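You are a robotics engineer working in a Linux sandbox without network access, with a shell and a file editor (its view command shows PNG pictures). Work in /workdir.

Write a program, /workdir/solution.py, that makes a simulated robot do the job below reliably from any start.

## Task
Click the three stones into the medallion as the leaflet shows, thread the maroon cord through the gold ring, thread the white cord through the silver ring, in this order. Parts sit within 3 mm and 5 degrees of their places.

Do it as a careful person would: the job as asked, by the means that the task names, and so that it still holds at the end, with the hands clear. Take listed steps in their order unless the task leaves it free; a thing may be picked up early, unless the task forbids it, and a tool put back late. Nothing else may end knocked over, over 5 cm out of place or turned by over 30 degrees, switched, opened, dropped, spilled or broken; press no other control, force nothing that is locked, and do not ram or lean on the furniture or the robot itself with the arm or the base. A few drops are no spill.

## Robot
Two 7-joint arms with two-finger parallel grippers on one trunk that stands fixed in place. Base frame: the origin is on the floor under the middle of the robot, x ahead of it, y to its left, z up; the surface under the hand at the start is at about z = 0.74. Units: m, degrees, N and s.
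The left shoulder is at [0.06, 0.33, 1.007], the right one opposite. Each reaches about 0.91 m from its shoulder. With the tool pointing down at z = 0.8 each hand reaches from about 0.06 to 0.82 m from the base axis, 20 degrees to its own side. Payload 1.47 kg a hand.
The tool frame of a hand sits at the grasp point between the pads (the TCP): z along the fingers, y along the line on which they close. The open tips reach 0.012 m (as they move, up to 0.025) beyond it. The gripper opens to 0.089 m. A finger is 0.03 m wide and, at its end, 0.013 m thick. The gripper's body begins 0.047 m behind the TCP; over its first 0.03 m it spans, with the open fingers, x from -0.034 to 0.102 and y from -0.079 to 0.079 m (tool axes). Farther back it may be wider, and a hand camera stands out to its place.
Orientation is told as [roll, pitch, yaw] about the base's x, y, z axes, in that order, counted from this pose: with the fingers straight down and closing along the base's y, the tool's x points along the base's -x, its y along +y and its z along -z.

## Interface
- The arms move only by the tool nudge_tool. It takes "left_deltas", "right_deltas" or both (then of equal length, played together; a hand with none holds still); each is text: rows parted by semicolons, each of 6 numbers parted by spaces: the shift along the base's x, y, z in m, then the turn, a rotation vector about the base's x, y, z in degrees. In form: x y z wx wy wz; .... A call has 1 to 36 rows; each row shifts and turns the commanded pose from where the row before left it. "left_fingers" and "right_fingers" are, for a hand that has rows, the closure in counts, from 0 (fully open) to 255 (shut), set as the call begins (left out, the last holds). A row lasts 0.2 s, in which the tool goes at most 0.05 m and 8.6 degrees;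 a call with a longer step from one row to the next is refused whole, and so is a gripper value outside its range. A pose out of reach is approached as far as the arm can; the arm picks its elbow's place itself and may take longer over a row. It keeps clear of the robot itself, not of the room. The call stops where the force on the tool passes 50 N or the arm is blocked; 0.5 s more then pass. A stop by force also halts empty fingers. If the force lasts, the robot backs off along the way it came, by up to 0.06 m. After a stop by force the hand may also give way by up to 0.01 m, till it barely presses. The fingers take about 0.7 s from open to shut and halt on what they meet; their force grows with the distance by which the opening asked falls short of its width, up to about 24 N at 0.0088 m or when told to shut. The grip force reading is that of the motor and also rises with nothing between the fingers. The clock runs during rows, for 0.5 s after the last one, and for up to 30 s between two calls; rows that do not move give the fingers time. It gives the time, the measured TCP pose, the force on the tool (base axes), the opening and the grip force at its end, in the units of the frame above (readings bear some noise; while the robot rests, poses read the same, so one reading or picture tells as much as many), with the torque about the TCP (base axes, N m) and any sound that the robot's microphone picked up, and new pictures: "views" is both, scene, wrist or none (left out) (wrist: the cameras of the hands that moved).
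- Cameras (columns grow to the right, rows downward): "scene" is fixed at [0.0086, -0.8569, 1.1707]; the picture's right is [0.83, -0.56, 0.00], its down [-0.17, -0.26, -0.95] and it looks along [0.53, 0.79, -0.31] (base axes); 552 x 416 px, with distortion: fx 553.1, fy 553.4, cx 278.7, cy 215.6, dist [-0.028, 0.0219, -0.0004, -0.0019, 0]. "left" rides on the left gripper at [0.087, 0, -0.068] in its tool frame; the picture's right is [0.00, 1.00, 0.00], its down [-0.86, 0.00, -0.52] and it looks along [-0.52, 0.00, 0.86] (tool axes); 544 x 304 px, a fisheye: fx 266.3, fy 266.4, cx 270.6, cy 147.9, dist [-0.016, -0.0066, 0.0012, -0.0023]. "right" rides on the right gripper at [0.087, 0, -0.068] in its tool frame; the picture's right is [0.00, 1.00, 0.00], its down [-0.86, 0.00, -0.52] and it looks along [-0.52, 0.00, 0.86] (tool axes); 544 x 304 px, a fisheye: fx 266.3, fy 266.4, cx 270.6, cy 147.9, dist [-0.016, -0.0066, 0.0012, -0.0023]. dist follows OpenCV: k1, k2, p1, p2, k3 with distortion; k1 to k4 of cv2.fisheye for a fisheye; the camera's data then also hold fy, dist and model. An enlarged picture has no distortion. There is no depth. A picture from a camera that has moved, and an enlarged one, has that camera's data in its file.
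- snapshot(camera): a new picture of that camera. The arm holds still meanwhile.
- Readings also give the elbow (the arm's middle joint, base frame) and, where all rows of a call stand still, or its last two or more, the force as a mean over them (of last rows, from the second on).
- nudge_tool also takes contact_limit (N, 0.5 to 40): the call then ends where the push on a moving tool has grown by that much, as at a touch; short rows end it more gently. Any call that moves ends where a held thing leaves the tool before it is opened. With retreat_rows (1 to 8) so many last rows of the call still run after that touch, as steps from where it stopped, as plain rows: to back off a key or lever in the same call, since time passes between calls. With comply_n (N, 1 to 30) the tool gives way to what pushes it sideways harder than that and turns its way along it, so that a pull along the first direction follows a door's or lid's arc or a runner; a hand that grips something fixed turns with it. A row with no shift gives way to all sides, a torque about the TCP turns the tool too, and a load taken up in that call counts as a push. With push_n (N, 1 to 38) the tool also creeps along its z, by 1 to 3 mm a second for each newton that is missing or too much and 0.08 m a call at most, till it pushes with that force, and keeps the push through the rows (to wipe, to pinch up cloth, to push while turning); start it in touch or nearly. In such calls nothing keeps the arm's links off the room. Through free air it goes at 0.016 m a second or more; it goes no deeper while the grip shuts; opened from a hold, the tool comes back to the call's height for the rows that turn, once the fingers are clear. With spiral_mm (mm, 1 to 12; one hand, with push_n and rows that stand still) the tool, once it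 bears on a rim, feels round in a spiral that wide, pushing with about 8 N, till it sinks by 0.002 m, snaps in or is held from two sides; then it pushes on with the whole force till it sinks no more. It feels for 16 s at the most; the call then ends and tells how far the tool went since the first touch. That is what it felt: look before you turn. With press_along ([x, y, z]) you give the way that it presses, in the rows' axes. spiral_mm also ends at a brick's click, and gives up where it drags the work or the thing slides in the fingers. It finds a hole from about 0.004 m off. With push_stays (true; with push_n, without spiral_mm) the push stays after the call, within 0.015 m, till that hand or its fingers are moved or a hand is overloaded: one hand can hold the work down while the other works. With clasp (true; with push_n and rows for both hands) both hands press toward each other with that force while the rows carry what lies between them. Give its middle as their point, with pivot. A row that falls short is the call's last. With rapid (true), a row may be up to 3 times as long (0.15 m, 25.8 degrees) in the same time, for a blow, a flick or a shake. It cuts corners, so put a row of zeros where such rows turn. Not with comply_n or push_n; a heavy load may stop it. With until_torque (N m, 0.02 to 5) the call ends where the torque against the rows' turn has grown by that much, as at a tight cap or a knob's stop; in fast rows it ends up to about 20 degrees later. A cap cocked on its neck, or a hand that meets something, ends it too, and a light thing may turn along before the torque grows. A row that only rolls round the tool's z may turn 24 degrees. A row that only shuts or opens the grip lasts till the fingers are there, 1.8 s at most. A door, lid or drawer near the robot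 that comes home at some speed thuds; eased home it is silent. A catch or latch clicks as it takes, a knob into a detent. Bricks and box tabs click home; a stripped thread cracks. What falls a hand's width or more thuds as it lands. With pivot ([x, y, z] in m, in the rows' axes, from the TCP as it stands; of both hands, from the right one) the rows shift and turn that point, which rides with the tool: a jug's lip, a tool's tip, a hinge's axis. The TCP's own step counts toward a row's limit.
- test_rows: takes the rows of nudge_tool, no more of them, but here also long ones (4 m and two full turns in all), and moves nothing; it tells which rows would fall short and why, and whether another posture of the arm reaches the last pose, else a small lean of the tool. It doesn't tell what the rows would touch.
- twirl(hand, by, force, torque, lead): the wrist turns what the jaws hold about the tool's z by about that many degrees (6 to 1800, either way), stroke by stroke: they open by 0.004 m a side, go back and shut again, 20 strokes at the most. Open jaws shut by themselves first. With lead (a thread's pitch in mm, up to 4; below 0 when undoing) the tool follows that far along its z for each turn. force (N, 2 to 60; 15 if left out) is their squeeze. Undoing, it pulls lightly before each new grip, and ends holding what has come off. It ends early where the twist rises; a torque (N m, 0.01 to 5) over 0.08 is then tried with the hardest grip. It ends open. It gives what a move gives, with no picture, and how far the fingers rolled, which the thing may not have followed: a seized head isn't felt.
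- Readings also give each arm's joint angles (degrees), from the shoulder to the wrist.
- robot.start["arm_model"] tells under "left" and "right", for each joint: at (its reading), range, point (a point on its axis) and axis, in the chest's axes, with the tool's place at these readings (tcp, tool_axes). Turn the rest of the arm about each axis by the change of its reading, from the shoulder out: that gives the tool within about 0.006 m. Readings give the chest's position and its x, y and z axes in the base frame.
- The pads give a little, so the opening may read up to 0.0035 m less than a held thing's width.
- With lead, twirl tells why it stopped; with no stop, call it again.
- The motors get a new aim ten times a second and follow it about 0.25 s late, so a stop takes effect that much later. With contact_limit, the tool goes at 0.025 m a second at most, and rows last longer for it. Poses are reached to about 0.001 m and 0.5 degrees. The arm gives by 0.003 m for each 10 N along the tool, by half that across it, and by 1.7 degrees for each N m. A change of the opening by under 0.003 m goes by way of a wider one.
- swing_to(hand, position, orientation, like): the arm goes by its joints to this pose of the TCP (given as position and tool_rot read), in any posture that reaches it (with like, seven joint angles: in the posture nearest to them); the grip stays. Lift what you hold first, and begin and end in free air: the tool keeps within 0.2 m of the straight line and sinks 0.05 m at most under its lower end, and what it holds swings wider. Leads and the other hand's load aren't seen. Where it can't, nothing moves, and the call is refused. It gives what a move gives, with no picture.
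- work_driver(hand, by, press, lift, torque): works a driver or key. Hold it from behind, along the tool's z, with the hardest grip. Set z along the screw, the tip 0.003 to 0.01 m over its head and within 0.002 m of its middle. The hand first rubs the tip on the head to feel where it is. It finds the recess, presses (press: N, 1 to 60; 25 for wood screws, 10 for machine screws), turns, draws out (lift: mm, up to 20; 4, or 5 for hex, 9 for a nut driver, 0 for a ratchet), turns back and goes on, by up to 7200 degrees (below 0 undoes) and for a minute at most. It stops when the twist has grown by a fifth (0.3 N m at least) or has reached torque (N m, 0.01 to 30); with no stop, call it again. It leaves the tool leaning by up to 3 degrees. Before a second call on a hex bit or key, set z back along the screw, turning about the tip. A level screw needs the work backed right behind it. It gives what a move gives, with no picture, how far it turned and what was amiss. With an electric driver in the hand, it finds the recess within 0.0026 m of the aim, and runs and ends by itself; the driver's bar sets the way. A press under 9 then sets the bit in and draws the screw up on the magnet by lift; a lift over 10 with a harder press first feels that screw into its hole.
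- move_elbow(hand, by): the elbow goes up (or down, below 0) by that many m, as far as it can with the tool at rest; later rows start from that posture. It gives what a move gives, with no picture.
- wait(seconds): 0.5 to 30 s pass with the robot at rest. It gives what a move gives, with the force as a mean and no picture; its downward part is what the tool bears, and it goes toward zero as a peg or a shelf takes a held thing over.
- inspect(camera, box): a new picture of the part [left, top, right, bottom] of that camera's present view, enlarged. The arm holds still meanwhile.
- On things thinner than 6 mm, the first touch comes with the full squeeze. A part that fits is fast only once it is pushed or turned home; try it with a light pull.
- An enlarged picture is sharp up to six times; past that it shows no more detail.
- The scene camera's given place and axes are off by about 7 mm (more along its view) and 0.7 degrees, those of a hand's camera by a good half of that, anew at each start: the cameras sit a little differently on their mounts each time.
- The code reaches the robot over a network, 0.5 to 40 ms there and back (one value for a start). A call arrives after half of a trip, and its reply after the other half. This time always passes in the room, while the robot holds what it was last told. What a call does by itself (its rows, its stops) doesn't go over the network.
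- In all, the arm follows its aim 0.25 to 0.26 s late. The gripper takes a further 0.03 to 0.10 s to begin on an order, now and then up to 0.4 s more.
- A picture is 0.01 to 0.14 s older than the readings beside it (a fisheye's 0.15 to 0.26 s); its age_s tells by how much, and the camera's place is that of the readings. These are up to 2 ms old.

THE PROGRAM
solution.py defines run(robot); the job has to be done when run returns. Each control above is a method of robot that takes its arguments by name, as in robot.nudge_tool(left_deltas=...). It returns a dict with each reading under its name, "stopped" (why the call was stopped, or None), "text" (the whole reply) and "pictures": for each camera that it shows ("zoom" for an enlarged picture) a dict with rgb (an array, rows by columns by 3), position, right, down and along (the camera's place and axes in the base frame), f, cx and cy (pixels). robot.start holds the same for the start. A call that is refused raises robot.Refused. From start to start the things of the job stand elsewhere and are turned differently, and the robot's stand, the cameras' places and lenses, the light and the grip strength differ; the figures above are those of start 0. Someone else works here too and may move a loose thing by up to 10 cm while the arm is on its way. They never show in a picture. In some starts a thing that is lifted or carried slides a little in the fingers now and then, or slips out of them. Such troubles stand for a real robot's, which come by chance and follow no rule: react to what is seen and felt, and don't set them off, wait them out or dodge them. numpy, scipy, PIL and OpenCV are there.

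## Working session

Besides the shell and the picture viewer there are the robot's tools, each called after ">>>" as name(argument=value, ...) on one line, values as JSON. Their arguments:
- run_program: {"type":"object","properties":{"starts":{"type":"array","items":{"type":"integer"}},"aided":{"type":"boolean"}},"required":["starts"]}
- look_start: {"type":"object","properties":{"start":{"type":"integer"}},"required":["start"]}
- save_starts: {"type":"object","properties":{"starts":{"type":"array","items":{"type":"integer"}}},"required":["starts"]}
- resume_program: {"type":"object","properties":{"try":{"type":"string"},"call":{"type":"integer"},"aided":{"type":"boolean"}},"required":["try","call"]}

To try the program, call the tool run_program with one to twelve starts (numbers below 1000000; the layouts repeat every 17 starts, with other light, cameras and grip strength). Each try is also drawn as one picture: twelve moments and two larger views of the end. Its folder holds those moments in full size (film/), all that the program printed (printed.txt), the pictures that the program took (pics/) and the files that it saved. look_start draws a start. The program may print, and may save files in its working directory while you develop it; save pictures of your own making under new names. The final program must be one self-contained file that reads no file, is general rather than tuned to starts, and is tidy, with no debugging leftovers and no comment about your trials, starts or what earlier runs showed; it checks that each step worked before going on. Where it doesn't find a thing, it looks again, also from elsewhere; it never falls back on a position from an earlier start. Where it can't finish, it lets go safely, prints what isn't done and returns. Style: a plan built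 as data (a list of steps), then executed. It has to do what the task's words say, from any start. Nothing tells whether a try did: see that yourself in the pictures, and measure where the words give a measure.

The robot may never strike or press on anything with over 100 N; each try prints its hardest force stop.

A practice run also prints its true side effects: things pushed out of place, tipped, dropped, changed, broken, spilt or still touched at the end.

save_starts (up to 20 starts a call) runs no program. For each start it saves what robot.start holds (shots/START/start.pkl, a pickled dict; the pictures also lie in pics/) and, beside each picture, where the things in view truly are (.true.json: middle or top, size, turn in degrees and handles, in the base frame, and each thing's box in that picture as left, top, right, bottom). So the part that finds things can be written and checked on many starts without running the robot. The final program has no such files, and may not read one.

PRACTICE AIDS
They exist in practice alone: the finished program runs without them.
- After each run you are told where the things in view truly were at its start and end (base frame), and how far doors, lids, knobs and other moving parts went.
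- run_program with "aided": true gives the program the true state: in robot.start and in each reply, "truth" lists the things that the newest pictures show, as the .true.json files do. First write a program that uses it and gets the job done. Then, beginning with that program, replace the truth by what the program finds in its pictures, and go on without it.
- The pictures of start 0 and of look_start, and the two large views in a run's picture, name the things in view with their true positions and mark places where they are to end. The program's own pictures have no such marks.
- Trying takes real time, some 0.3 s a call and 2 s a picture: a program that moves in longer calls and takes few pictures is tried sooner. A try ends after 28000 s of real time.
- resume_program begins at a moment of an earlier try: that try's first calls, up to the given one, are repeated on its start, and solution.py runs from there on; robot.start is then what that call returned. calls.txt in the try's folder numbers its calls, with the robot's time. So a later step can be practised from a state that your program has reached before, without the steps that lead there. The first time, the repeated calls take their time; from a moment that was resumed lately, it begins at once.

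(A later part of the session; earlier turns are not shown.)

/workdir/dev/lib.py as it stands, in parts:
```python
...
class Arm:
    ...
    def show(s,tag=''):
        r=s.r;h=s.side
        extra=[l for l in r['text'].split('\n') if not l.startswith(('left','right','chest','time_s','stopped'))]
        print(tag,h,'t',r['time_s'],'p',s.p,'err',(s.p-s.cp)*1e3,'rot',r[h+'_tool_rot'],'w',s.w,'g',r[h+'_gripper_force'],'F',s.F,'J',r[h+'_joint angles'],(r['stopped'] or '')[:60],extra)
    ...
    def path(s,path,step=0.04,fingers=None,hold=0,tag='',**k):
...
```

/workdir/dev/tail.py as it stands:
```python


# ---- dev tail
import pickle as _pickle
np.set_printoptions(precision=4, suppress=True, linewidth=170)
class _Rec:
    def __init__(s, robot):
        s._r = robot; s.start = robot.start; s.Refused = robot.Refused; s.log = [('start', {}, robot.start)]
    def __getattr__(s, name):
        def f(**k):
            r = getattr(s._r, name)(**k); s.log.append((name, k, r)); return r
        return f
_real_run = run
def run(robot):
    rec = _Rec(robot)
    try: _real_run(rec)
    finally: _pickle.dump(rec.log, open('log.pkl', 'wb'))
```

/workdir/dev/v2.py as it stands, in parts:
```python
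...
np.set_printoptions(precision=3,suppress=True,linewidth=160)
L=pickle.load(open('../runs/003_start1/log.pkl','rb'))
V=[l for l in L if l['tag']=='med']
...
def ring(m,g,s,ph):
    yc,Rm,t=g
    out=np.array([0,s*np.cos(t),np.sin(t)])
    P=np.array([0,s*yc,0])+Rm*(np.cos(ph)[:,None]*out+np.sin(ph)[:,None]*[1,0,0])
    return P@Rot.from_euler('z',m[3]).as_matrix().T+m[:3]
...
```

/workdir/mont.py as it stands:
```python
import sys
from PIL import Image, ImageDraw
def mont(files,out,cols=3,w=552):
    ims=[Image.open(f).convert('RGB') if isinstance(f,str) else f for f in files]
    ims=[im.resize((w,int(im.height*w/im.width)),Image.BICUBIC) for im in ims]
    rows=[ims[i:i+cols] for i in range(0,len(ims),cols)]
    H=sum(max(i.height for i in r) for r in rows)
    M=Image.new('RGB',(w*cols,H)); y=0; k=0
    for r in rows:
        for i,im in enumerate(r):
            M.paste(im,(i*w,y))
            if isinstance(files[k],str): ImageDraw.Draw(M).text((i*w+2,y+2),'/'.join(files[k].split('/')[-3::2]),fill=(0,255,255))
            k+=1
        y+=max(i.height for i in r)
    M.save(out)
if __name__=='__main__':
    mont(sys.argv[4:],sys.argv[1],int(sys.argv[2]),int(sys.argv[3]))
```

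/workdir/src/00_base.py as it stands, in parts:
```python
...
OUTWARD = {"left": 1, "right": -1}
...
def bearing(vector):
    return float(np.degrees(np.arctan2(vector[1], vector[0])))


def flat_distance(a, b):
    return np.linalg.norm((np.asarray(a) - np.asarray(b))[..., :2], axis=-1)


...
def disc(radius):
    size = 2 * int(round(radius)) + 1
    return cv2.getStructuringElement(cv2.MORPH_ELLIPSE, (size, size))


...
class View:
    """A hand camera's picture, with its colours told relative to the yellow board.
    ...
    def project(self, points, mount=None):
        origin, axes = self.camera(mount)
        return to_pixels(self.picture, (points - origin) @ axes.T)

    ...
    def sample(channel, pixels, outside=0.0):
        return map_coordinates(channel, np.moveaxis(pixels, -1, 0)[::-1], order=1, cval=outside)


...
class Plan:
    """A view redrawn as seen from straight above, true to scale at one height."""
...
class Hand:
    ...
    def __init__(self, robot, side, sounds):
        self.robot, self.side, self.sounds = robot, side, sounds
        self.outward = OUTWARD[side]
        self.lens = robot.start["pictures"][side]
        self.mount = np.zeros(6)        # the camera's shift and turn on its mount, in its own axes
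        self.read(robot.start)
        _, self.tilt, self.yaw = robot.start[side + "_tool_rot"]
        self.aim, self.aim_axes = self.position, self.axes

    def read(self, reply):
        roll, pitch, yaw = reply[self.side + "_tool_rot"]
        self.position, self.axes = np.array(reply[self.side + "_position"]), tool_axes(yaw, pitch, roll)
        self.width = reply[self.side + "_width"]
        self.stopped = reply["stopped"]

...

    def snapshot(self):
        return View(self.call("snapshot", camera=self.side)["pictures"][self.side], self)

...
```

```bash
cd /workdir; for s in 0 2 3 4; do sed "s/'every row is in reach': ''.*//; s/'truth'.*//" runs/012_start$s/printed.txt | cut -c1-330 | grep -v "True .* None | {'stopped': None, 'text': 'every row is in reach'"; done; sed "s/|.*//" runs/012_start0/printed.txt | cut -c1-100 | tail -14; python mont.py /tmp/a.png 5 320 $(ls runs/012_start0/pics/*zoom*.png) runs/012_start0/pics/00[1-9]_right.png
```

```text
[(array([ 0.4128, -0.16  ,  0.792 ]), np.float64(0.000785))]
[ 0.395 -0.145  0.821]
[]
[0.395 0.005 0.821]
[]
[0.395 0.005 0.821]
[]
[ 0.395 -0.045  0.821]
right 0.24 10 18 True [0.009  0.1191 0.5563] None 
right 0.19 10 -15 True [ 0.4181 -0.2206  0.2183] None 
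right 0.19 90 30 True [ 0.1    -0.4526 -0.2583] None 
right 0.3 90 0 True [ 0.7    -1.4051  0.383 ] None 
right 0.19 180 -15 True [ 0.3538 -1.4    -1.2817] None 
right 0.19 180 30 True [-0.8526  0.1    -0.8583] None 
right 0.19 260 0 True [-0.9881 -0.157  -1.3007] None 
left 0.24 10 18 True [ 2.209  -2.9191 -0.3437] None 
left 0.19 10 -15 True [-0.0819 -1.0794  0.7183] None 
left 0.19 90 30 True [-0.6     0.0526  0.6417] None 
left 0.3 90 0 True [-0.9     0.2051  0.383 ] None 
left 0.19 180 -15 True [-0.3462  0.8    -1.5817] None 
left 0.19 180 30 True [-1.3526  0.5    -0.1583] None 
left 0.19 260 0 True [ 1.5119  1.057  -1.1007] None 
```

View /tmp/a.png

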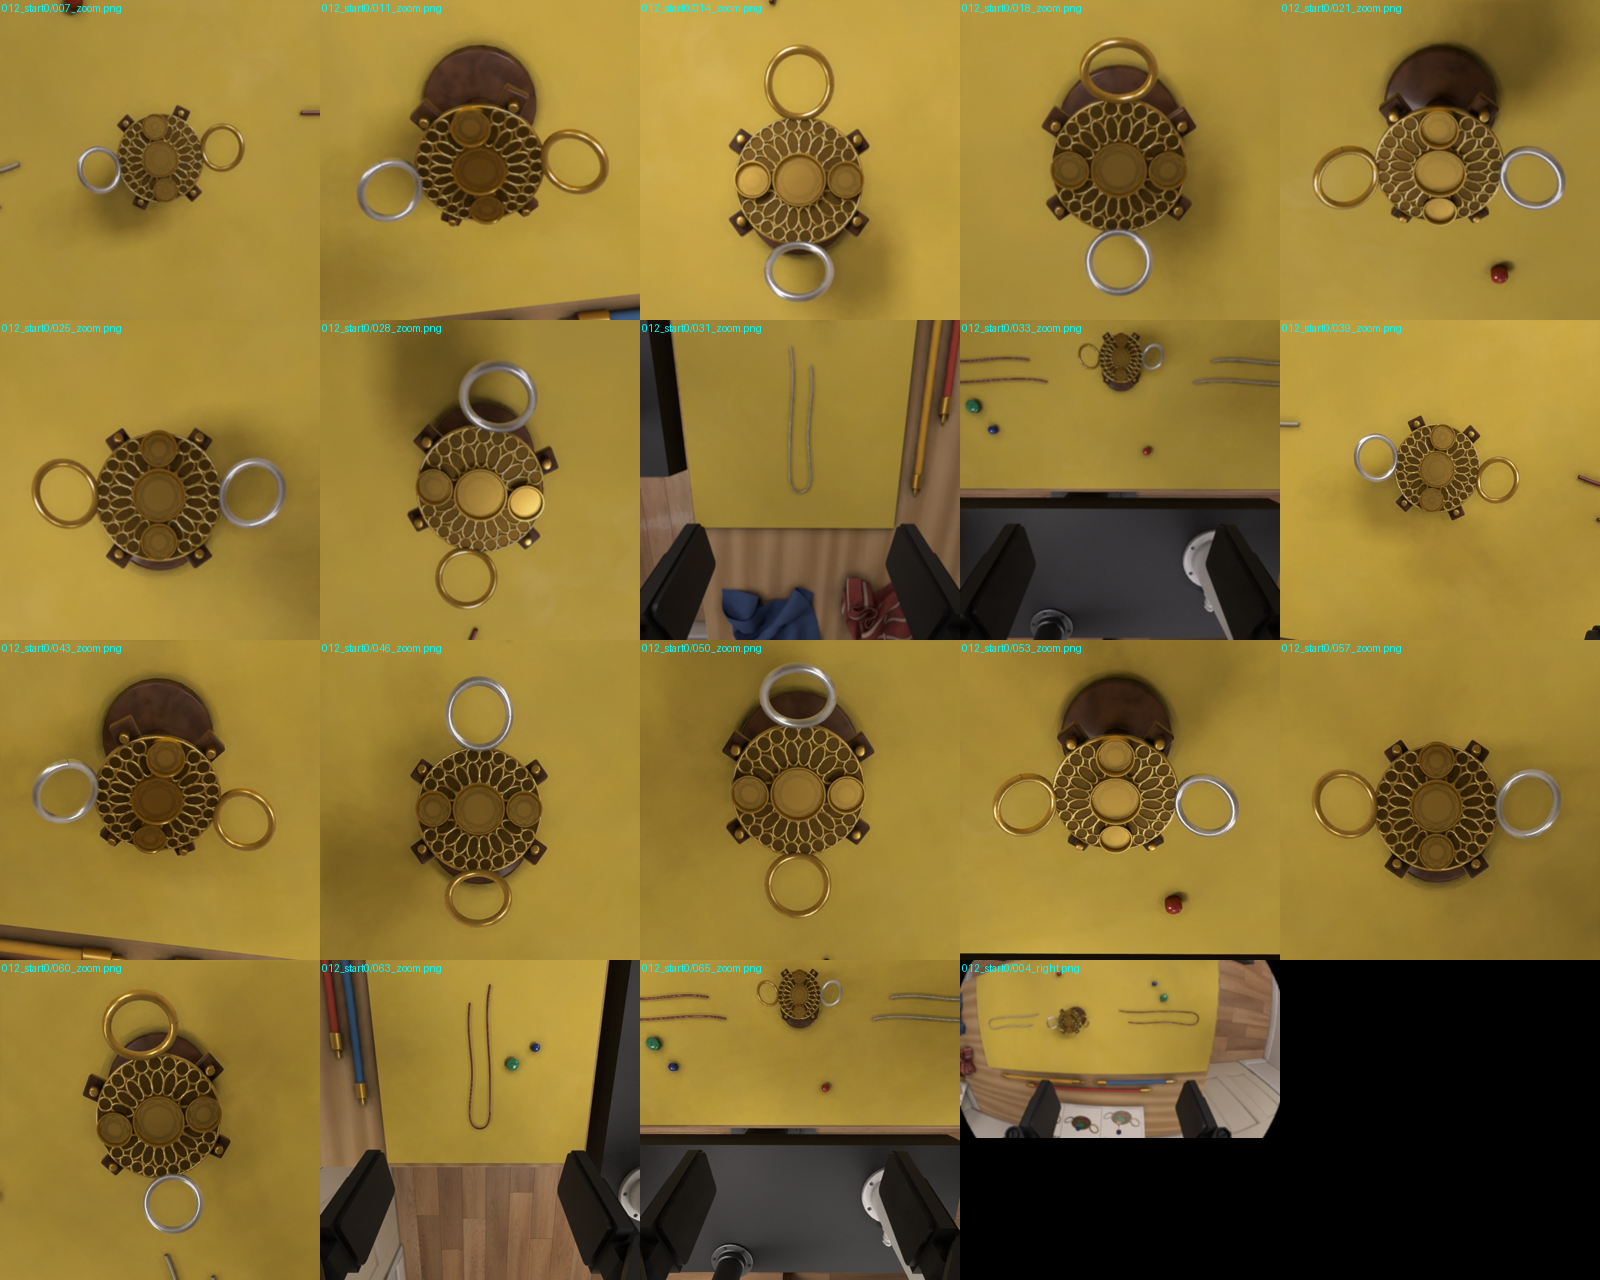

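```bash
cd /workdir && sed -i "s/            print(h.side,d,yaw,tilt,ok.*/            if not ok or 'every row' not in t['text']: print(h.side,d,yaw,tilt,ok,h.stopped,t['text'])/" dev/c1.py && cat src/00_base.py dev/c1.py dev/tail.py > solution.py
```

```text
(no output)
```

>>> run_program(starts=[22,23,25,26,28,30,32,33], aided=true)

```text
start 22: the program ran to its end; ended at 81 s after 57 calls; force stops 0; side effects: none; picture: runs/013_start22/film.png
truly, at the start (base frame, m): green stone middle [0.354, 0.213, 0.757], turned 142.0 degrees; red stone middle [0.302, 0.042, 0.757], turned 145.0 degrees; blue stone middle [0.359, -0.116, 0.757], turned 98.0 degrees; maroon cord middle [0.394, 0.244, 0.753]; gold ring top [0.395, 0.044, 0.821], turned 0.0 degrees; white cord middle [0.394, -0.232, 0.753]; silver ring top [0.395, -0.034, 0.821], turned -180.0 degrees; gold medallion middle [0.395, 0.005, 0.821], turned -90.0 degrees; blue rope brass end middle [0.598, 0.288, 0.748], turned -1.0 degrees; blue rope middle [0.598, 0.175, 0.747]; red rope brass end middle [0.628, 0.208, 0.748], turned -1.0 degrees; yellow work board middle [0.385, 0.005, 0.778], turned -90.0 degrees; blue rope brass end middle [0.598, 0.062, 0.748], turned 178.0 degrees
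truly, at the end (base frame, m): green stone middle [0.354, 0.213, 0.757], turned 142.0 degrees; red stone middle [0.302, 0.042, 0.757], turned 145.0 degrees; blue stone middle [0.359, -0.116, 0.757], turned 98.0 degrees; maroon cord middle [0.394, 0.244, 0.753]; gold ring top [0.395, 0.044, 0.821], turned 0.0 degrees; white cord middle [0.394, -0.232, 0.753]; silver ring top [0.395, -0.034, 0.821], turned -180.0 degrees; blue napkin middle [0.332, -0.617, 0.754]; yellow rope brass end middle [0.598, -0.323, 0.748], turned 178.0 degrees; red tea towel middle [0.541, -0.604, 0.756]; blue rope brass end middle [0.598, 0.288, 0.748], turned -1.0 degrees
[]
[0.395 0.005 0.821]

start 23: the program ran to its end; ended at 83 s after 57 calls; force stops 0; side effects: none; picture: runs/013_start23/film.png
truly, at the start (base frame, m): green stone middle [0.35, 0.093, 0.757], turned 139.0 degrees; red stone middle [0.402, 0.024, 0.757], turned -99.0 degrees; blue stone middle [0.316, -0.194, 0.757], turned -174.0 degrees; maroon cord middle [0.444, 0.194, 0.753]; gold ring top [0.445, -0.006, 0.821], turned 0.0 degrees; white cord middle [0.444, -0.282, 0.753]; silver ring top [0.445, -0.084, 0.821], turned -180.0 degrees; gold medallion middle [0.445, -0.045, 0.821], turned -90.0 degrees; yellow work board middle [0.435, -0.045, 0.778], turned -90.0 degrees; yellow rope middle [0.648, -0.215, 0.747]; red rope brass end middle [0.678, -0.248, 0.748], turned 178.0 degrees; yellow rope brass end middle [0.648, -0.373, 0.748], turned 178.0 degrees
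truly, at the end (base frame, m): green stone middle [0.35, 0.093, 0.757], turned 139.0 degrees; red stone middle [0.402, 0.024, 0.757], turned -99.0 degrees; blue stone middle [0.316, -0.194, 0.757], turned -174.0 degrees; maroon cord middle [0.444, 0.194, 0.753]; gold ring top [0.445, -0.006, 0.821], turned 0.0 degrees; white cord middle [0.444, -0.282, 0.753]; silver ring top [0.445, -0.084, 0.821], turned -180.0 degrees; blue napkin middle [0.382, -0.667, 0.754]; gold medallion middle [0.445, -0.045, 0.821], turned -90.0 degrees; yellow rope brass end middle [0.648, -0.373, 0.748], turned 178.0 degrees
[]
[ 0.445 -0.045  0.821]

start 25: the program ran to its end; ended at 81 s after 57 calls; force stops 0; side effects: none; picture: runs/013_start25/film.png
truly, at the start (base frame, m): green stone middle [0.241, 0.142, 0.757], turned -139.0 degrees; red stone middle [0.291, -0.116, 0.757], turned -109.0 degrees; blue stone middle [0.291, -0.033, 0.757], turned -6.0 degrees; maroon cord middle [0.394, 0.294, 0.753]; gold ring top [0.395, 0.094, 0.821], turned 0.0 degrees; white cord middle [0.394, -0.182, 0.753]; silver ring top [0.395, 0.016, 0.821], turned -180.0 degrees; gold medallion middle [0.395, 0.055, 0.821], turned -90.0 degrees; yellow work board middle [0.385, 0.055, 0.778], turned -90.0 degrees; yellow rope middle [0.598, -0.115, 0.747]; red rope brass end middle [0.628, -0.148, 0.748], turned 178.0 degrees; yellow rope brass end middle [0.598, -0.273, 0.748], turned 178.0 degrees
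truly, at the end (base frame, m): green stone middle [0.241, 0.142, 0.757], turned -139.0 degrees; red stone middle [0.291, -0.116, 0.757], turned -109.0 degrees; blue stone middle [0.291, -0.033, 0.757], turned -6.0 degrees; maroon cord middle [0.394, 0.294, 0.753]; gold ring top [0.395, 0.094, 0.821], turned 0.0 degrees; white cord middle [0.394, -0.182, 0.753]; silver ring top [0.395, 0.016, 0.821], turned -180.0 degrees; blue napkin middle [0.332, -0.567, 0.754]; red tea towel middle [0.542, -0.554, 0.756]; blue rope brass end middle [0.598, 0.338, 0.748], turned -1.0 degrees; gold medallion middle [0.395, 0.055, 0.821], turned -90.0 degrees; yellow rope brass end middle [0.598, -0.273, 0.748], turned 178.0 degrees; blue rope middle [0.598, 0.225, 0.747]; yellow work board middle [0.385, 0.055, 0.778], turned -90.0 degrees
[]
[0.395 0.055 0.821]

start 26: the program ran to its end; ended at 83 s after 57 calls; force stops 0; side effects: none; picture: runs/013_start26/film.png
truly, at the start (base frame, m): green stone middle [0.328, -0.115, 0.757], turned 68.0 degrees; red stone middle [0.29, -0.109, 0.757], turned -172.0 degrees; blue stone middle [0.396, 0.11, 0.757], turned -35.0 degrees; maroon cord middle [0.444, 0.144, 0.753]; gold ring top [0.445, -0.056, 0.821], turned 0.0 degrees; white cord middle [0.444, -0.332, 0.753]; silver ring top [0.445, -0.134, 0.821], turned -180.0 degrees; gold medallion middle [0.445, -0.095, 0.821], turned -90.0 degrees; yellow work board middle [0.435, -0.095, 0.778], turned -90.0 degrees; blue rope middle [0.648, 0.075, 0.747]; blue rope brass end middle [0.648, 0.188, 0.748], turned -1.0 degrees; red rope brass end middle [0.678, 0.108, 0.748], turned -1.0 degrees; blue rope brass end middle [0.648, -0.038, 0.748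], turned 178.0 degrees
truly, at the end (base frame, m): green stone middle [0.328, -0.115, 0.757], turned 68.0 degrees; red stone middle [0.29, -0.109, 0.757], turned -172.0 degrees; blue stone middle [0.396, 0.11, 0.757], turned -35.0 degrees; maroon cord middle [0.444, 0.144, 0.753]; gold ring top [0.445, -0.056, 0.821], turned 0.0 degrees; white cord middle [0.444, -0.332, 0.753]; silver ring top [0.445, -0.134, 0.821], turned -180.0 degrees; gold medallion middle [0.445, -0.095, 0.821], turned -90.0 degrees; blue napkin middle [0.382, -0.717, 0.754]; yellow work board middle [0.435, -0.095, 0.778], turned -90.0 degrees; yellow rope brass end middle [0.648, -0.423, 0.748], turned 178.0 degrees
[(array([ 0.4721, -0.1024,  0.792 ]), np.float64(0.0007059999999999999))]
[ 0.445 -0.095  0.821]

start 28: the program ran to its end; ended at 82 s after 57 calls; force stops 0; side effects: none; picture: runs/013_start28/film.png
truly, at the start (base frame, m): green stone middle [0.276, 0.011, 0.757], turned -17.0 degrees; red stone middle [0.267, 0.105, 0.757], turned -76.0 degrees; blue stone middle [0.371, -0.053, 0.757], turned -101.0 degrees; maroon cord middle [0.394, 0.294, 0.753]; gold ring top [0.395, 0.094, 0.821], turned 0.0 degrees; white cord middle [0.394, -0.182, 0.753]; silver ring top [0.395, 0.016, 0.821], turned -180.0 degrees; gold medallion middle [0.395, 0.055, 0.821], turned -90.0 degrees; yellow work board middle [0.385, 0.055, 0.778], turned -90.0 degrees; blue rope middle [0.598, 0.225, 0.747]; blue rope brass end middle [0.598, 0.112, 0.748], turned 178.0 degrees; yellow rope middle [0.598, -0.115, 0.747]; red rope brass end middle [0.628, 0.258, 0.748], turned -1.0 degrees; yellow rope brass end middle [0.598, -0.273, 0.748], turned 178.0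 degrees; red rope brass end middle [0.628, -0.148, 0.748], turned 178.0 degrees; blue rope brass end middle [0.598, 0.338, 0.748], turned -1.0 degrees
truly, at the end (base frame, m): green stone middle [0.276, 0.011, 0.757], turned -17.0 degrees; red stone middle [0.267, 0.105, 0.757], turned -76.0 degrees; blue stone middle [0.371, -0.053, 0.757], turned -101.0 degrees; maroon cord middle [0.394, 0.294, 0.753]; gold ring top [0.395, 0.094, 0.821], turned 0.0 degrees; white cord middle [0.394, -0.182, 0.753]; silver ring top [0.395, 0.016, 0.821], turned -180.0 degrees; blue napkin middle [0.332, -0.567, 0.754]; red tea towel middle [0.541, -0.554, 0.756]; blue rope brass end middle [0.598, 0.338, 0.748], turned -1.0 degrees; gold medallion middle [0.395, 0.055, 0.821], turned -90.0 degrees; yellow rope brass end middle [0.598, -0.273, 0.748], turned 178.0 degrees; blue rope middle [0.598, 0.225, 0.747]; yellow work board middle [0.385, 0.055, 0.778], turned -90.0 degrees
[]
[0.395 0.055 0.821]

start 30: the program ran to its end; ended at 80 s after 57 calls; force stops 0; side effects: none; picture: runs/013_start30/film.png
truly, at the start (base frame, m): green stone middle [0.368, 0.178, 0.757], turned 81.0 degrees; red stone middle [0.299, -0.075, 0.757], turned -122.0 degrees; blue stone middle [0.41, 0.088, 0.757], turned -28.0 degrees; maroon cord middle [0.444, 0.244, 0.753]; gold ring top [0.445, 0.044, 0.821], turned 0.0 degrees; white cord middle [0.444, -0.232, 0.753]; silver ring top [0.445, -0.034, 0.821], turned -180.0 degrees; gold medallion middle [0.445, 0.005, 0.821], turned -90.0 degrees; yellow work board middle [0.435, 0.005, 0.778], turned -90.0 degrees; yellow rope middle [0.648, -0.165, 0.747]
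truly, at the end (base frame, m): green stone middle [0.368, 0.178, 0.757], turned 81.0 degrees; red stone middle [0.299, -0.075, 0.757], turned -122.0 degrees; blue stone middle [0.41, 0.088, 0.757], turned -28.0 degrees; maroon cord middle [0.444, 0.244, 0.753]; gold ring top [0.445, 0.044, 0.821], turned 0.0 degrees; white cord middle [0.444, -0.232, 0.753]; silver ring top [0.445, -0.034, 0.821], turned -180.0 degrees; blue napkin middle [0.382, -0.617, 0.754]; red tea towel middle [0.592, -0.604, 0.756]; yellow rope brass end middle [0.648, -0.323, 0.748], turned 178.0 degrees
[(array([0.4601, 0.0009, 0.792 ]), np.float64(0.000414))]
[0.445 0.005 0.821]

start 32: the program ran to its end; ended at 82 s after 57 calls; force stops 0; side effects: none; picture: runs/013_start32/film.png
truly, at the start (base frame, m): green stone middle [0.388, 0.076, 0.757], turned 8.0 degrees; red stone middle [0.387, 0.033, 0.757], turned 5.0 degrees; blue stone middle [0.354, 0.022, 0.757], turned -60.0 degrees; maroon cord middle [0.444, 0.244, 0.753]; gold ring top [0.445, 0.044, 0.821], turned 0.0 degrees; white cord middle [0.444, -0.232, 0.753]; silver ring top [0.445, -0.034, 0.821], turned -180.0 degrees; gold medallion middle [0.445, 0.005, 0.821], turned -90.0 degrees; yellow work board middle [0.435, 0.005, 0.778], turned -90.0 degrees; yellow rope middle [0.648, -0.165, 0.747]
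truly, at the end (base frame, m): green stone middle [0.388, 0.076, 0.757], turned 8.0 degrees; red stone middle [0.387, 0.033, 0.757], turned 5.0 degrees; blue stone middle [0.354, 0.022, 0.757], turned -60.0 degrees; maroon cord middle [0.444, 0.244, 0.753]; gold ring top [0.445, 0.044, 0.821], turned 0.0 degrees; white cord middle [0.444, -0.232, 0.753]; silver ring top [0.445, -0.034, 0.821], turned -180.0 degrees; blue napkin middle [0.382, -0.617, 0.754]; red tea towel middle [0.592, -0.604, 0.756]; yellow rope brass end middle [0.648, -0.323, 0.748], turned 178.0 degrees
[]
[0.445 0.005 0.821]

start 33: the program ran to its end; ended at 81 s after 57 calls; force stops 0; side effects: none; picture: runs/013_start33/film.png
truly, at the start (base frame, m): green stone middle [0.299, -0.186, 0.757], turned 85.0 degrees; red stone middle [0.321, 0.06, 0.757], turned 43.0 degrees; blue stone middle [0.313, 0.017, 0.757], turned -150.0 degrees; maroon cord middle [0.394, 0.094, 0.753]; gold ring top [0.395, -0.106, 0.821], turned 0.0 degrees; white cord middle [0.394, -0.382, 0.753]; silver ring top [0.395, -0.184, 0.821], turned -180.0 degrees; gold medallion middle [0.395, -0.145, 0.821], turned -90.0 degrees; yellow work board middle [0.385, -0.145, 0.778], turned -90.0 degrees
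truly, at the end (base frame, m): green stone middle [0.299, -0.186, 0.757], turned 85.0 degrees; red stone middle [0.321, 0.06, 0.757], turned 43.0 degrees; blue stone middle [0.313, 0.017, 0.757], turned -150.0 degrees; maroon cord middle [0.394, 0.094, 0.753]; gold ring top [0.395, -0.106, 0.821], turned 0.0 degrees; white cord middle [0.394, -0.382, 0.753]; silver ring top [0.395, -0.184, 0.821], turned -180.0 degrees; gold medallion middle [0.395, -0.145, 0.821], turned -90.0 degrees; yellow work board middle [0.385, -0.145, 0.778], turned -90.0 degrees; yellow rope brass end middle [0.598, -0.473, 0.748], turned 178.0 degrees; yellow rope middle [0.598, -0.315, 0.747]; red rope brass end middle [0.628, -0.348, 0.748], turned 178.0 degrees
[(array([ 0.4131, -0.1566,  0.792 ]), np.float64(0.000504))]
[ 0.395 -0.145  0.821]
```

```bash
cd /workdir && cat > dev/off.py <<'E'
import sys,glob,pickle,os
sys.path.insert(0,'/workdir')
import numpy as np,cv2
np.set_printoptions(precision=3,suppress=True,linewidth=170)
SRC=''.join(open(f).read() for f in sorted(glob.glob('/workdir/src/*.py')))
exec(compile(SRC,'SRC','exec'),globals())
class FakeHand:
    def __init__(s,side): s.side=side; s.mount=np.zeros(6); s.outward=OUTWARD[side]
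def load(d):
    log=pickle.load(open(d+'/log.pkl','rb'))
    H={s:FakeHand(s) for s in('left','right')}
    out=[]
    for i,(n,k,r) in enumerate(log):
        if n in('inspect','snapshot') and k['camera']!='scene':
            p=r['pictures']['zoom' if n=='inspect' else k['camera']]
            out.append((i,n,k['camera'],p))
    T={t['name']:t for n,k,r in log for t in r.get('truth',[])}
    return log,H,out,T
def gray(c,lo,hi): return np.repeat(np.clip((c-lo)/(hi-lo)*255,0,255).astype(np.uint8)[...,None],3,2)
def grid(ims,cols,out='/tmp/a.png',w=None):
    if w: ims=[cv2.resize(i,(w,int(i.shape[0]*w/i.shape[1])),interpolation=cv2.INTER_AREA if w<i.shape[1] else cv2.INTER_NEAREST) for i in ims]
    h=max(i.shape[0] for i in ims); ww=max(i.shape[1] for i in ims)
    M=np.zeros((h*((len(ims)+cols-1)//cols),ww*cols,3),np.uint8)
    for k,i in enumerate(ims): M[k//cols*h:k//cols*h+i.shape[0],k%cols*ww:k%cols*ww+i.shape[1]]=i
    cv2.imwrite(out,M[...,::-1])
E
cat > dev/t1.py <<'E'
from off import *
ims=[]
for d in sorted(glob.glob('../runs/01[23]_*'))[::2]:
    log,H,V,T=load(d)
    z=[v for v in V if v[1]=='inspect']
    for k in (1,13):
        v=View(z[k][3],H[z[k][2]])
        ims+=[v.rgb,gray(v.green,-0.3,0.1),gray(v.blue,-0.4,1.0)]
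grid(ims,6,w=300)
E
cd dev && python t1.py
```

```text
(no output)
```

View /tmp/a.png

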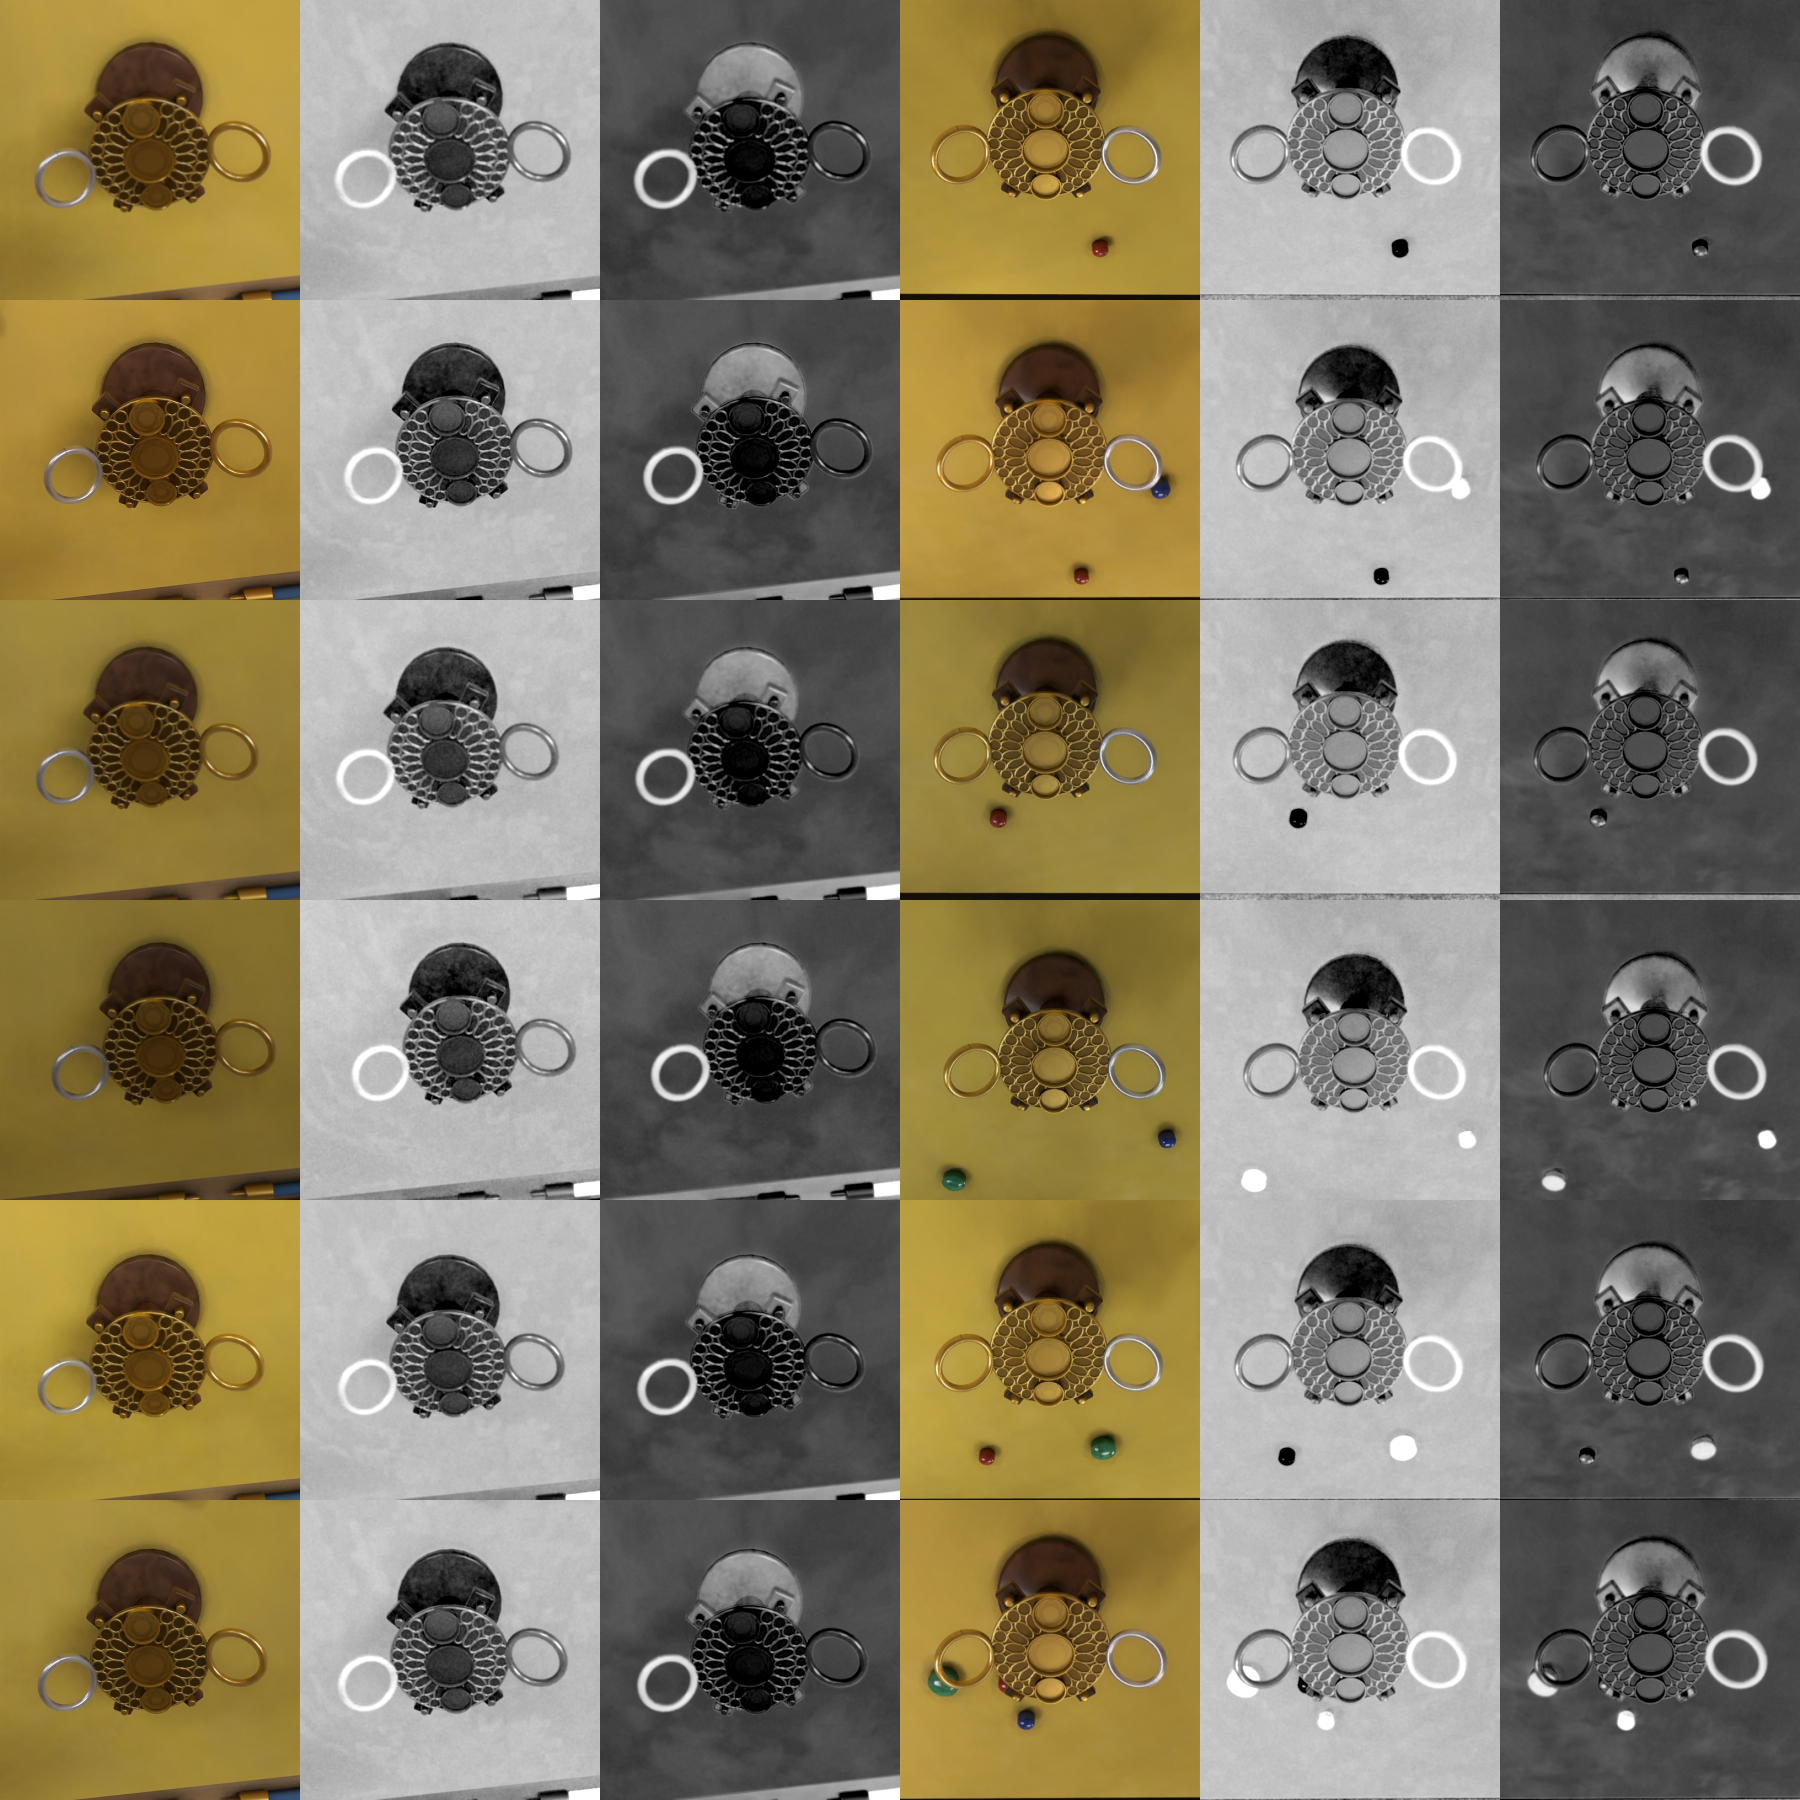

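```bash
cd /workdir && cat > src/10_medallion.py <<'E'


# ---------------------------------------------------------------------------------------------
# The medallion

RING_SIDE = {"gold": 1, "silver": -1}   # along the medallion's y; its x runs through the cups
RING_OUT = 0.0387                       # from the medallion's middle to a ring's
RING_RADIUS = 0.0129                    # to the middle of the wire
RING_WIRE = 0.0035
RING_SLOPE = 30.0                       # a ring's outer side is raised by this much
RING_HEIGHT = 0.0685                    # above the board
CUP_FLOOR = -0.0055                     # relative to the rings' middles
WIRE_ANGLES = np.arange(-150, 151, 7.5)


@dataclass
class Medallion:
    """The medallion's pose: the point midway between the rings' middles, and its yaw."""

    centre: np.ndarray
    yaw: float

    def point(self, local):
        return self.centre + np.asarray(local) @ Rotation.from_euler("z", self.yaw, degrees=True).as_matrix().T

    def in_ring(self, ring, outward=0.0, across=0.0, above=0.0):
        """Points that are given in the axes of a ring."""
        side, slope = RING_SIDE[ring], np.radians(RING_SLOPE)
        y = side * (RING_OUT + outward * np.cos(slope) - above * np.sin(slope))
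        z = outward * np.sin(slope) + above * np.cos(slope)
        return self.point(np.stack(np.broadcast_arrays(across, y, z), -1))

    def wire(self, ring, angles):
        angles = np.radians(angles)
        return self.in_ring(ring, RING_RADIUS * np.cos(angles), RING_RADIUS * np.sin(angles))

    @property
    def board_z(self):
        return self.centre[2] - RING_HEIGHT

    def clearance(self, points):
        """How far, seen from above, points are from the medallion with its rings and its stand."""
        parts = [((0, 0), 0.030)] + [((0, side * RING_OUT), 0.015) for side in (1, -1)]
        parts += [((x, y), 0.006) for x in (0.023, -0.023) for y in (0.023, -0.023)]
        return np.min([flat_distance(points, self.point([*at, 0])) - radius for at, radius in parts], axis=0)


def ring_signal(picture, ring):
    """About one on the ring's metal and zero on the board."""
    return np.clip(-picture.green / 0.11 if ring == "gold" else picture.blue / 0.7, -0.3, 1.2)


def spot_medallion(view, around):
    """The rough place of the medallion in a wide view, or None: the largest brownish patch."""
    plan = Plan(view, around, (0.3, 0.5), 0.002)
    board = cv2.erode(plan.board.astype(np.uint8), disc(0.015 / plan.pitch))
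    brown = cv2.blur(np.clip(-plan.green, 0, 0.15) * board, (21, 21))
    _, strength, _, cell = cv2.minMaxLoc(brown)
    return plan.point(cell) if strength > 0.04 else None


def spot_rings(view, around):
    """The medallion's rough pose from a view from above, or None."""
    plan = Plan(view, around, (0.1, 0.1), 0.0008)
    radius = np.hypot(*np.mgrid[-24:25, -24:25]) * plan.pitch
    on, off = abs(radius - 0.012) < 0.0016, abs(abs(radius - 0.012) - 0.005) < 0.001
    kernel = on / on.sum() - off / off.sum()
    gold, silver = (cv2.filter2D(ring_signal(plan, ring), -1, kernel) for ring in ("gold", "silver"))
    _, silver_score, _, silver_cell = cv2.minMaxLoc(silver)
    rows, columns = np.indices(gold.shape)
    apart = np.hypot(columns - silver_cell[0], rows - silver_cell[1]) * plan.pitch
    _, gold_score, _, gold_cell = cv2.minMaxLoc(gold * (abs(apart - 2 * RING_OUT) < 0.012))
    if min(silver_score, gold_score) < 0.2:
        return None
    gold_at, silver_at = plan.point(gold_cell), plan.point(silver_cell)
    return Medallion((gold_at + silver_at) / 2, (bearing(gold_at - silver_at) + 90) % 360 - 180)


def ring_marks(view, medallion, ring, reach):
    """Where the ring's wire shows against the board, within `reach` of where it is expected.

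    Each row holds the angle on the ring, the pixel of the wire's middle and the wire's normal there.
    """
    signal, scale = ring_signal(view, ring), view.scale(medallion.in_ring(ring))
    pixels = view.project(medallion.wire(ring, WIRE_ANGLES))
    normals = (view.project(medallion.wire(ring, WIRE_ANGLES + 1)) - pixels)[:, ::-1] * [-1, 1]
    normals /= np.linalg.norm(normals, axis=1, keepdims=True)

    steps = np.arange(-reach, reach + 1e-6, 0.0005) * scale
    shifts = np.stack(np.meshgrid(steps, steps), -1).reshape(-1, 1, 2)
    inner, middle, outer = (view.sample(signal, pixels + shifts + side * RING_WIRE * scale * normals) for side in (-1, 0, 1))
    pixels = pixels + shifts[np.clip(middle - np.maximum(inner, outer), 0, 1).sum(axis=1).argmax()]

    offsets = np.linspace(-0.004, 0.004, 41) * scale
    profiles = view.sample(signal, pixels[:, None] + offsets[:, None] * normals[:, None], outside=1.0)
    marks = []
    for angle, pixel, normal, profile in zip(WIRE_ANGLES, pixels, normals, profiles):
        sides = np.array([profile[:3].mean(), profile[-3:].mean()])
        if abs(sides).max() > 0.28 or profile.max() - sides.max() < 0.45:
            continue
        cover = np.clip(4 * (profile - sides.mean()) / (profile.max() - sides.mean()) - 1.2, 0, 1)
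        solid = np.flatnonzero(cover > 0.5)
        cover[solid[0]:solid[-1]] = 1
        if abs(cover.sum() * 0.0002 - RING_WIRE) < 0.001:
            marks.append([angle, *(pixel + normal * (cover @ offsets) / cover.sum()), *normal])
    return np.array(marks).reshape(-1, 5)


def fit_medallion(medallion, views, reach, height_doubt, calibrate=False):
    """The medallion's pose that best explains its rings in these views, or None if they don't show.

    With `calibrate`, the place of the views' camera on its mount is fitted too, and kept.
    """
    hand = views[0].hand
    sightings = [(view, ring, ring_marks(view, medallion, ring, reach)) for view in views for ring in RING_SIDE]
    if any(sum(len(marks) for _, name, marks in sightings if name == ring) < 8 * len(views) for ring in RING_SIDE):
        return None

    def misses(state):
        trial, mount = Medallion(state[:3], state[3]), state[4:] if calibrate else None
        return np.concatenate([
            ((view.project(trial.wire(ring, marks[:, 0]), mount) - marks[:, 1:3]) * marks[:, 3:]).sum(axis=1)
            / view.scale(medallion.centre) for view, ring, marks in sightings if len(marks)])

    def residuals(state):
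        priors = [(state[2] - medallion.centre[2]) / height_doubt]
        if calibrate:
            priors += [*state[4:7] / 0.005, *state[7:] / np.radians(0.5)]
        return np.r_[misses(state) / 0.001, priors]

    start = np.r_[medallion.centre, medallion.yaw, hand.mount if calibrate else []]
    scales = np.r_[[0.001] * 3, 1.0, [0.001] * 3, [0.005] * 3][:len(start)]
    state = least_squares(residuals, start, x_scale=scales, loss="soft_l1", f_scale=0.5).x
    if np.median(abs(misses(state))) > 0.001:
        return None
    if calibrate:
        hand.mount = state[4:]
    fit_medallion.miss = misses(state); fit_medallion.sightings = sightings  # DEV
    return Medallion(state[:3], state[3])
E
cat > dev/t2.py <<'E'
from off import *
import time
for d in sorted(glob.glob('../runs/01[23]_*')):
    log,H,V,T=load(d); M=np.array(T['gold medallion']['centre'])
    z=[View(v[3],H[v[2]]) for v in V if v[1]=='inspect']
    s=View(V[0][3],H['right'])
    c=spot_medallion(s,np.array([0.38,-0.03,0.80]))
    print(d[8:],'coarse',(c-M)*1e3 if c is not None else None)
    for h,o in (('right',0),('left',9)):
        t=time.time()
        m=spot_rings(z[o],c*[1,1,0]+[0,0,0.82]); m0=m
        m=fit_medallion(m,[z[o]],0.004,0.02); m1=m
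        vs=z[o:o+7]
        m=fit_medallion(m,vs,0.014,0.02,True)
        m=fit_medallion(m,vs,0.002,0.02,True)
        n=[len(s[2]) for s in fit_medallion.sightings]; miss=np.median(abs(fit_medallion.miss))*1e3
        per=np.array([fit_medallion(m,[v],0.002,0.0001).centre-m.centre for v in vs])*1e3
        print('  ',h,(m0.centre-M)*1e3,(m1.centre-M)*1e3,'->',(m.centre-M)*1e3,round(m.yaw,2),H[h].mount[:3]*1e3,np.degrees(H[h].mount[3:]),'miss %.2f'%miss,min(n),sum(n),'per',abs(per).max(0)[:2],round(time.time()-t,1))
E
cd dev && python t2.py
```

```text
012_start0 coarse [  7.  -7. -21.]
   right [-0.2 -1.  -1. ] [-0.123 -0.449  8.291] -> [ 0.094  0.697 -0.458] -0.02 [ 1.035 -1.729  8.537] [ 0.124 -0.005 -0.049] miss 0.13 25 485 per [0.298 0.191] 1.4
   left [-3.8 -4.2 -1. ] [-3.649 -3.913  3.084] -> [ 0.239 -1.017 -0.95 ] 0.24 [2.264 2.81  4.232] [-0.287 -0.038 -0.49 ] miss 0.18 28 508 per [0.614 0.486] 1.5
012_start2 coarse [ -7.  -5. -21.]
   right [-2.2 -1.4 -1. ] [-2.426 -1.278  4.623] -> [-0.63   0.031 -0.413] 0.26 [ 2.175 -0.363  4.875] [-0.222 -0.226  0.269] miss 0.11 25 515 per [0.197 0.253] 1.6
   left [ 3.  -0.6 -1. ] [ 2.755 -0.374 -0.03 ] -> [ 0.603  0.527 -0.367] 0.05 [ 1.365 -1.525 -0.054] [ 0.096 -0.022 -0.109] miss 0.10 27 507 per [0.248 0.204] 1.4
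012_start3 coarse [ -3.   3. -21.]
   right [-0.6  3.  -1. ] [-0.686  2.994  1.983] -> [ 0.68   0.522 -0.599] 0.18 [-0.859  0.21   2.707] [-0.198 -0.336  0.05 ] miss 0.08 25 527 per [0.147 0.153] 1.4
   left [-1.4 -2.2 -1. ] [-1.287 -1.611 -0.589] -> [-0.614 -0.372 -0.522] 0.24 [ 0.414 -0.112  0.163] [-0.256  0.137  0.009] miss 0.11 28 507 per [0.136 0.245] 1.4
012_start4 coarse [ 13.  -5. -21.]
   right [ 5.4 -3.  -1. ] [ 5.516 -3.017 -6.063] -> [ 0.594 -0.434 -0.469] -0.26 [ 1.292 -0.535 -5.825] [ 0.736 -0.024  0.051] miss 0.16 23 502 per [0.207 0.48 ] 1.8
   left [ 2.2  4.2 -1. ] [1.943 4.336 0.813] -> [-0.74   0.466 -0.696] 0.37 [-3.194 -2.313  1.057] [ 0.272 -0.129 -0.009] miss 0.17 27 519 per [0.235 0.367] 1.6
013_start22 coarse [  7.  -5. -21.]
   right [ 0.2 -4.2 -1. ] [ 0.191 -3.746 -1.453] -> [ 0.169 -0.808 -0.407] -0.31 [ 3.603 -0.509 -0.809] [-0.03  -0.18   0.049] miss 0.10 23 495 per [0.188 0.219] 1.9
   left [-1.  -2.6 -1. ] [-1.374 -2.085 -2.837] -> [ 0.069  0.711 -0.387] -0.14 [ 3.521  2.169 -1.406] [-0.052 -0.238  0.041] miss 0.15 27 518 per [0.169 0.292] 1.8
013_start23 coarse [  7.   1. -21.]
   right [-1.4  0.6 -1. ] [-1.64   0.887  0.733] -> [ 0.516 -0.202 -0.368] 0.13 [-0.95   0.895  1.333] [-0.292  0.012  0.052] miss 0.10 22 491 per [0.1  0.17] 1.7
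   left [-0.2  0.2 -1. ] [-0.578  0.759 -3.417] -> [-0.918  0.817 -0.689] 0.03 [-0.17   1.292 -2.632] [ 0.209  0.058 -0.05 ] miss 0.10 24 493 per [0.152 0.354] 1.6
013_start25 coarse [  5.  11. -21.]
   right [-0.2  4.6 -1. ] [-0.357  4.751  0.483] -> [ 0.478 -0.57  -0.685] -0.25 [-3.469  1.021  1.241] [-0.112 -0.413 -0.003] miss 0.11 23 504 per [0.186 0.207] 1.5
   left [ 1.8  4.2 -1. ] [ 1.595  4.381 -2.567] -> [-0.399  0.659 -0.794] 0.03 [ 0.037 -1.509 -2.075] [ 0.12  -0.529 -0.302] miss 0.23 25 517 per [0.277 0.829] 1.3
013_start26 coarse [ 13.  -5. -21.]
   right [ 5.4 -1.8 -1. ] [ 5.514 -1.756 -2.65 ] -> [ 1.202  0.182 -0.504] -0.25 [ 1.191 -4.045 -2.993] [ 0.006  0.003 -0.131] miss 0.09 20 501 per [0.178 0.252] 1.3
   left [-3.8 -2.2 -1. ] [-4.01  -1.797  3.471] -> [-0.526 -0.653 -0.553] -0.13 [-0.058  1.286  4.077] [-0.419  0.022  0.032] miss 0.16 28 513 per [0.377 0.413] 1.3
013_start28 coarse [  9.   1. -21.]
   right [ 3.8 -2.2 -1. ] [ 3.452 -2.049  2.239] -> [-0.554 -0.548 -0.603] -0.06 [ 0.472 -4.472  1.896] [0.031 0.077 0.01 ] miss 0.10 22 500 per [0.174 0.209] 1.3
   left [-0.6  0.2 -1. ] [-0.824  0.533  2.226] -> [ 0.106  1.144 -0.878] 0.2 [ 1.343 -1.063  3.202] [-0.293 -0.254  0.028] miss 0.12 27 503 per [0.192 0.172] 1.3
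013_start30 coarse [ 13.  -9. -21.]
   right [ 3.8 -4.6 -1. ] [ 3.46  -4.521 -0.164] -> [ 0.75  -0.309 -0.511] -0.16 [ 2.492 -2.013 -0.409] [ 0.326  0.321 -0.193] miss 0.11 23 519 per [0.291 0.16 ] 1.3
   left [-2.2  0.2 -1. ] [-2.702  0.556 -7.637] -> [-0.936  0.262 -0.604] 0.13 [ 0.443  1.56  -6.787] [-0.432 -0.309 -0.067] miss 0.14 28 510 per [0.223 0.312] 1.3
013_start32 coarse [ 13.  -1. -21.]
   right [ 2.2 -2.2 -1. ] [ 2.223 -1.84   4.062] -> [ 0.032 -0.303 -0.493] -0.19 [ 0.03  -2.911  3.911] [0.094 0.314 0.002] miss 0.14 23 509 per [0.187 0.368] 1.3
   left [-3.  -0.6 -1. ] [-3.252 -0.4    4.051] -> [-0.433  0.868 -0.56 ] 0.3 [-1.702  1.403  5.183] [-0.13   0.605  0.034] miss 0.13 27 510 per [0.212 0.23 ] 1.4
013_start33 coarse [  7.  -5. -21.]
   right [-1.4  1.4 -1. ] [-1.505  1.283  2.521] -> [-0.243 -0.352 -0.603] 0.04 [-0.465  0.535  3.583] [-0.034 -0.151 -0.271] miss 0.09 25 529 per [0.123 0.168] 2.0
   left [-0.6  3.8 -1. ] [-0.759  4.524 -7.938] -> [ 0.481  0.677 -0.383] -0.09 [-3.517  1.941 -7.584] [-0.137 -0.131  0.057] miss 0.14 26 522 per [0.236 0.135] 2.1
```

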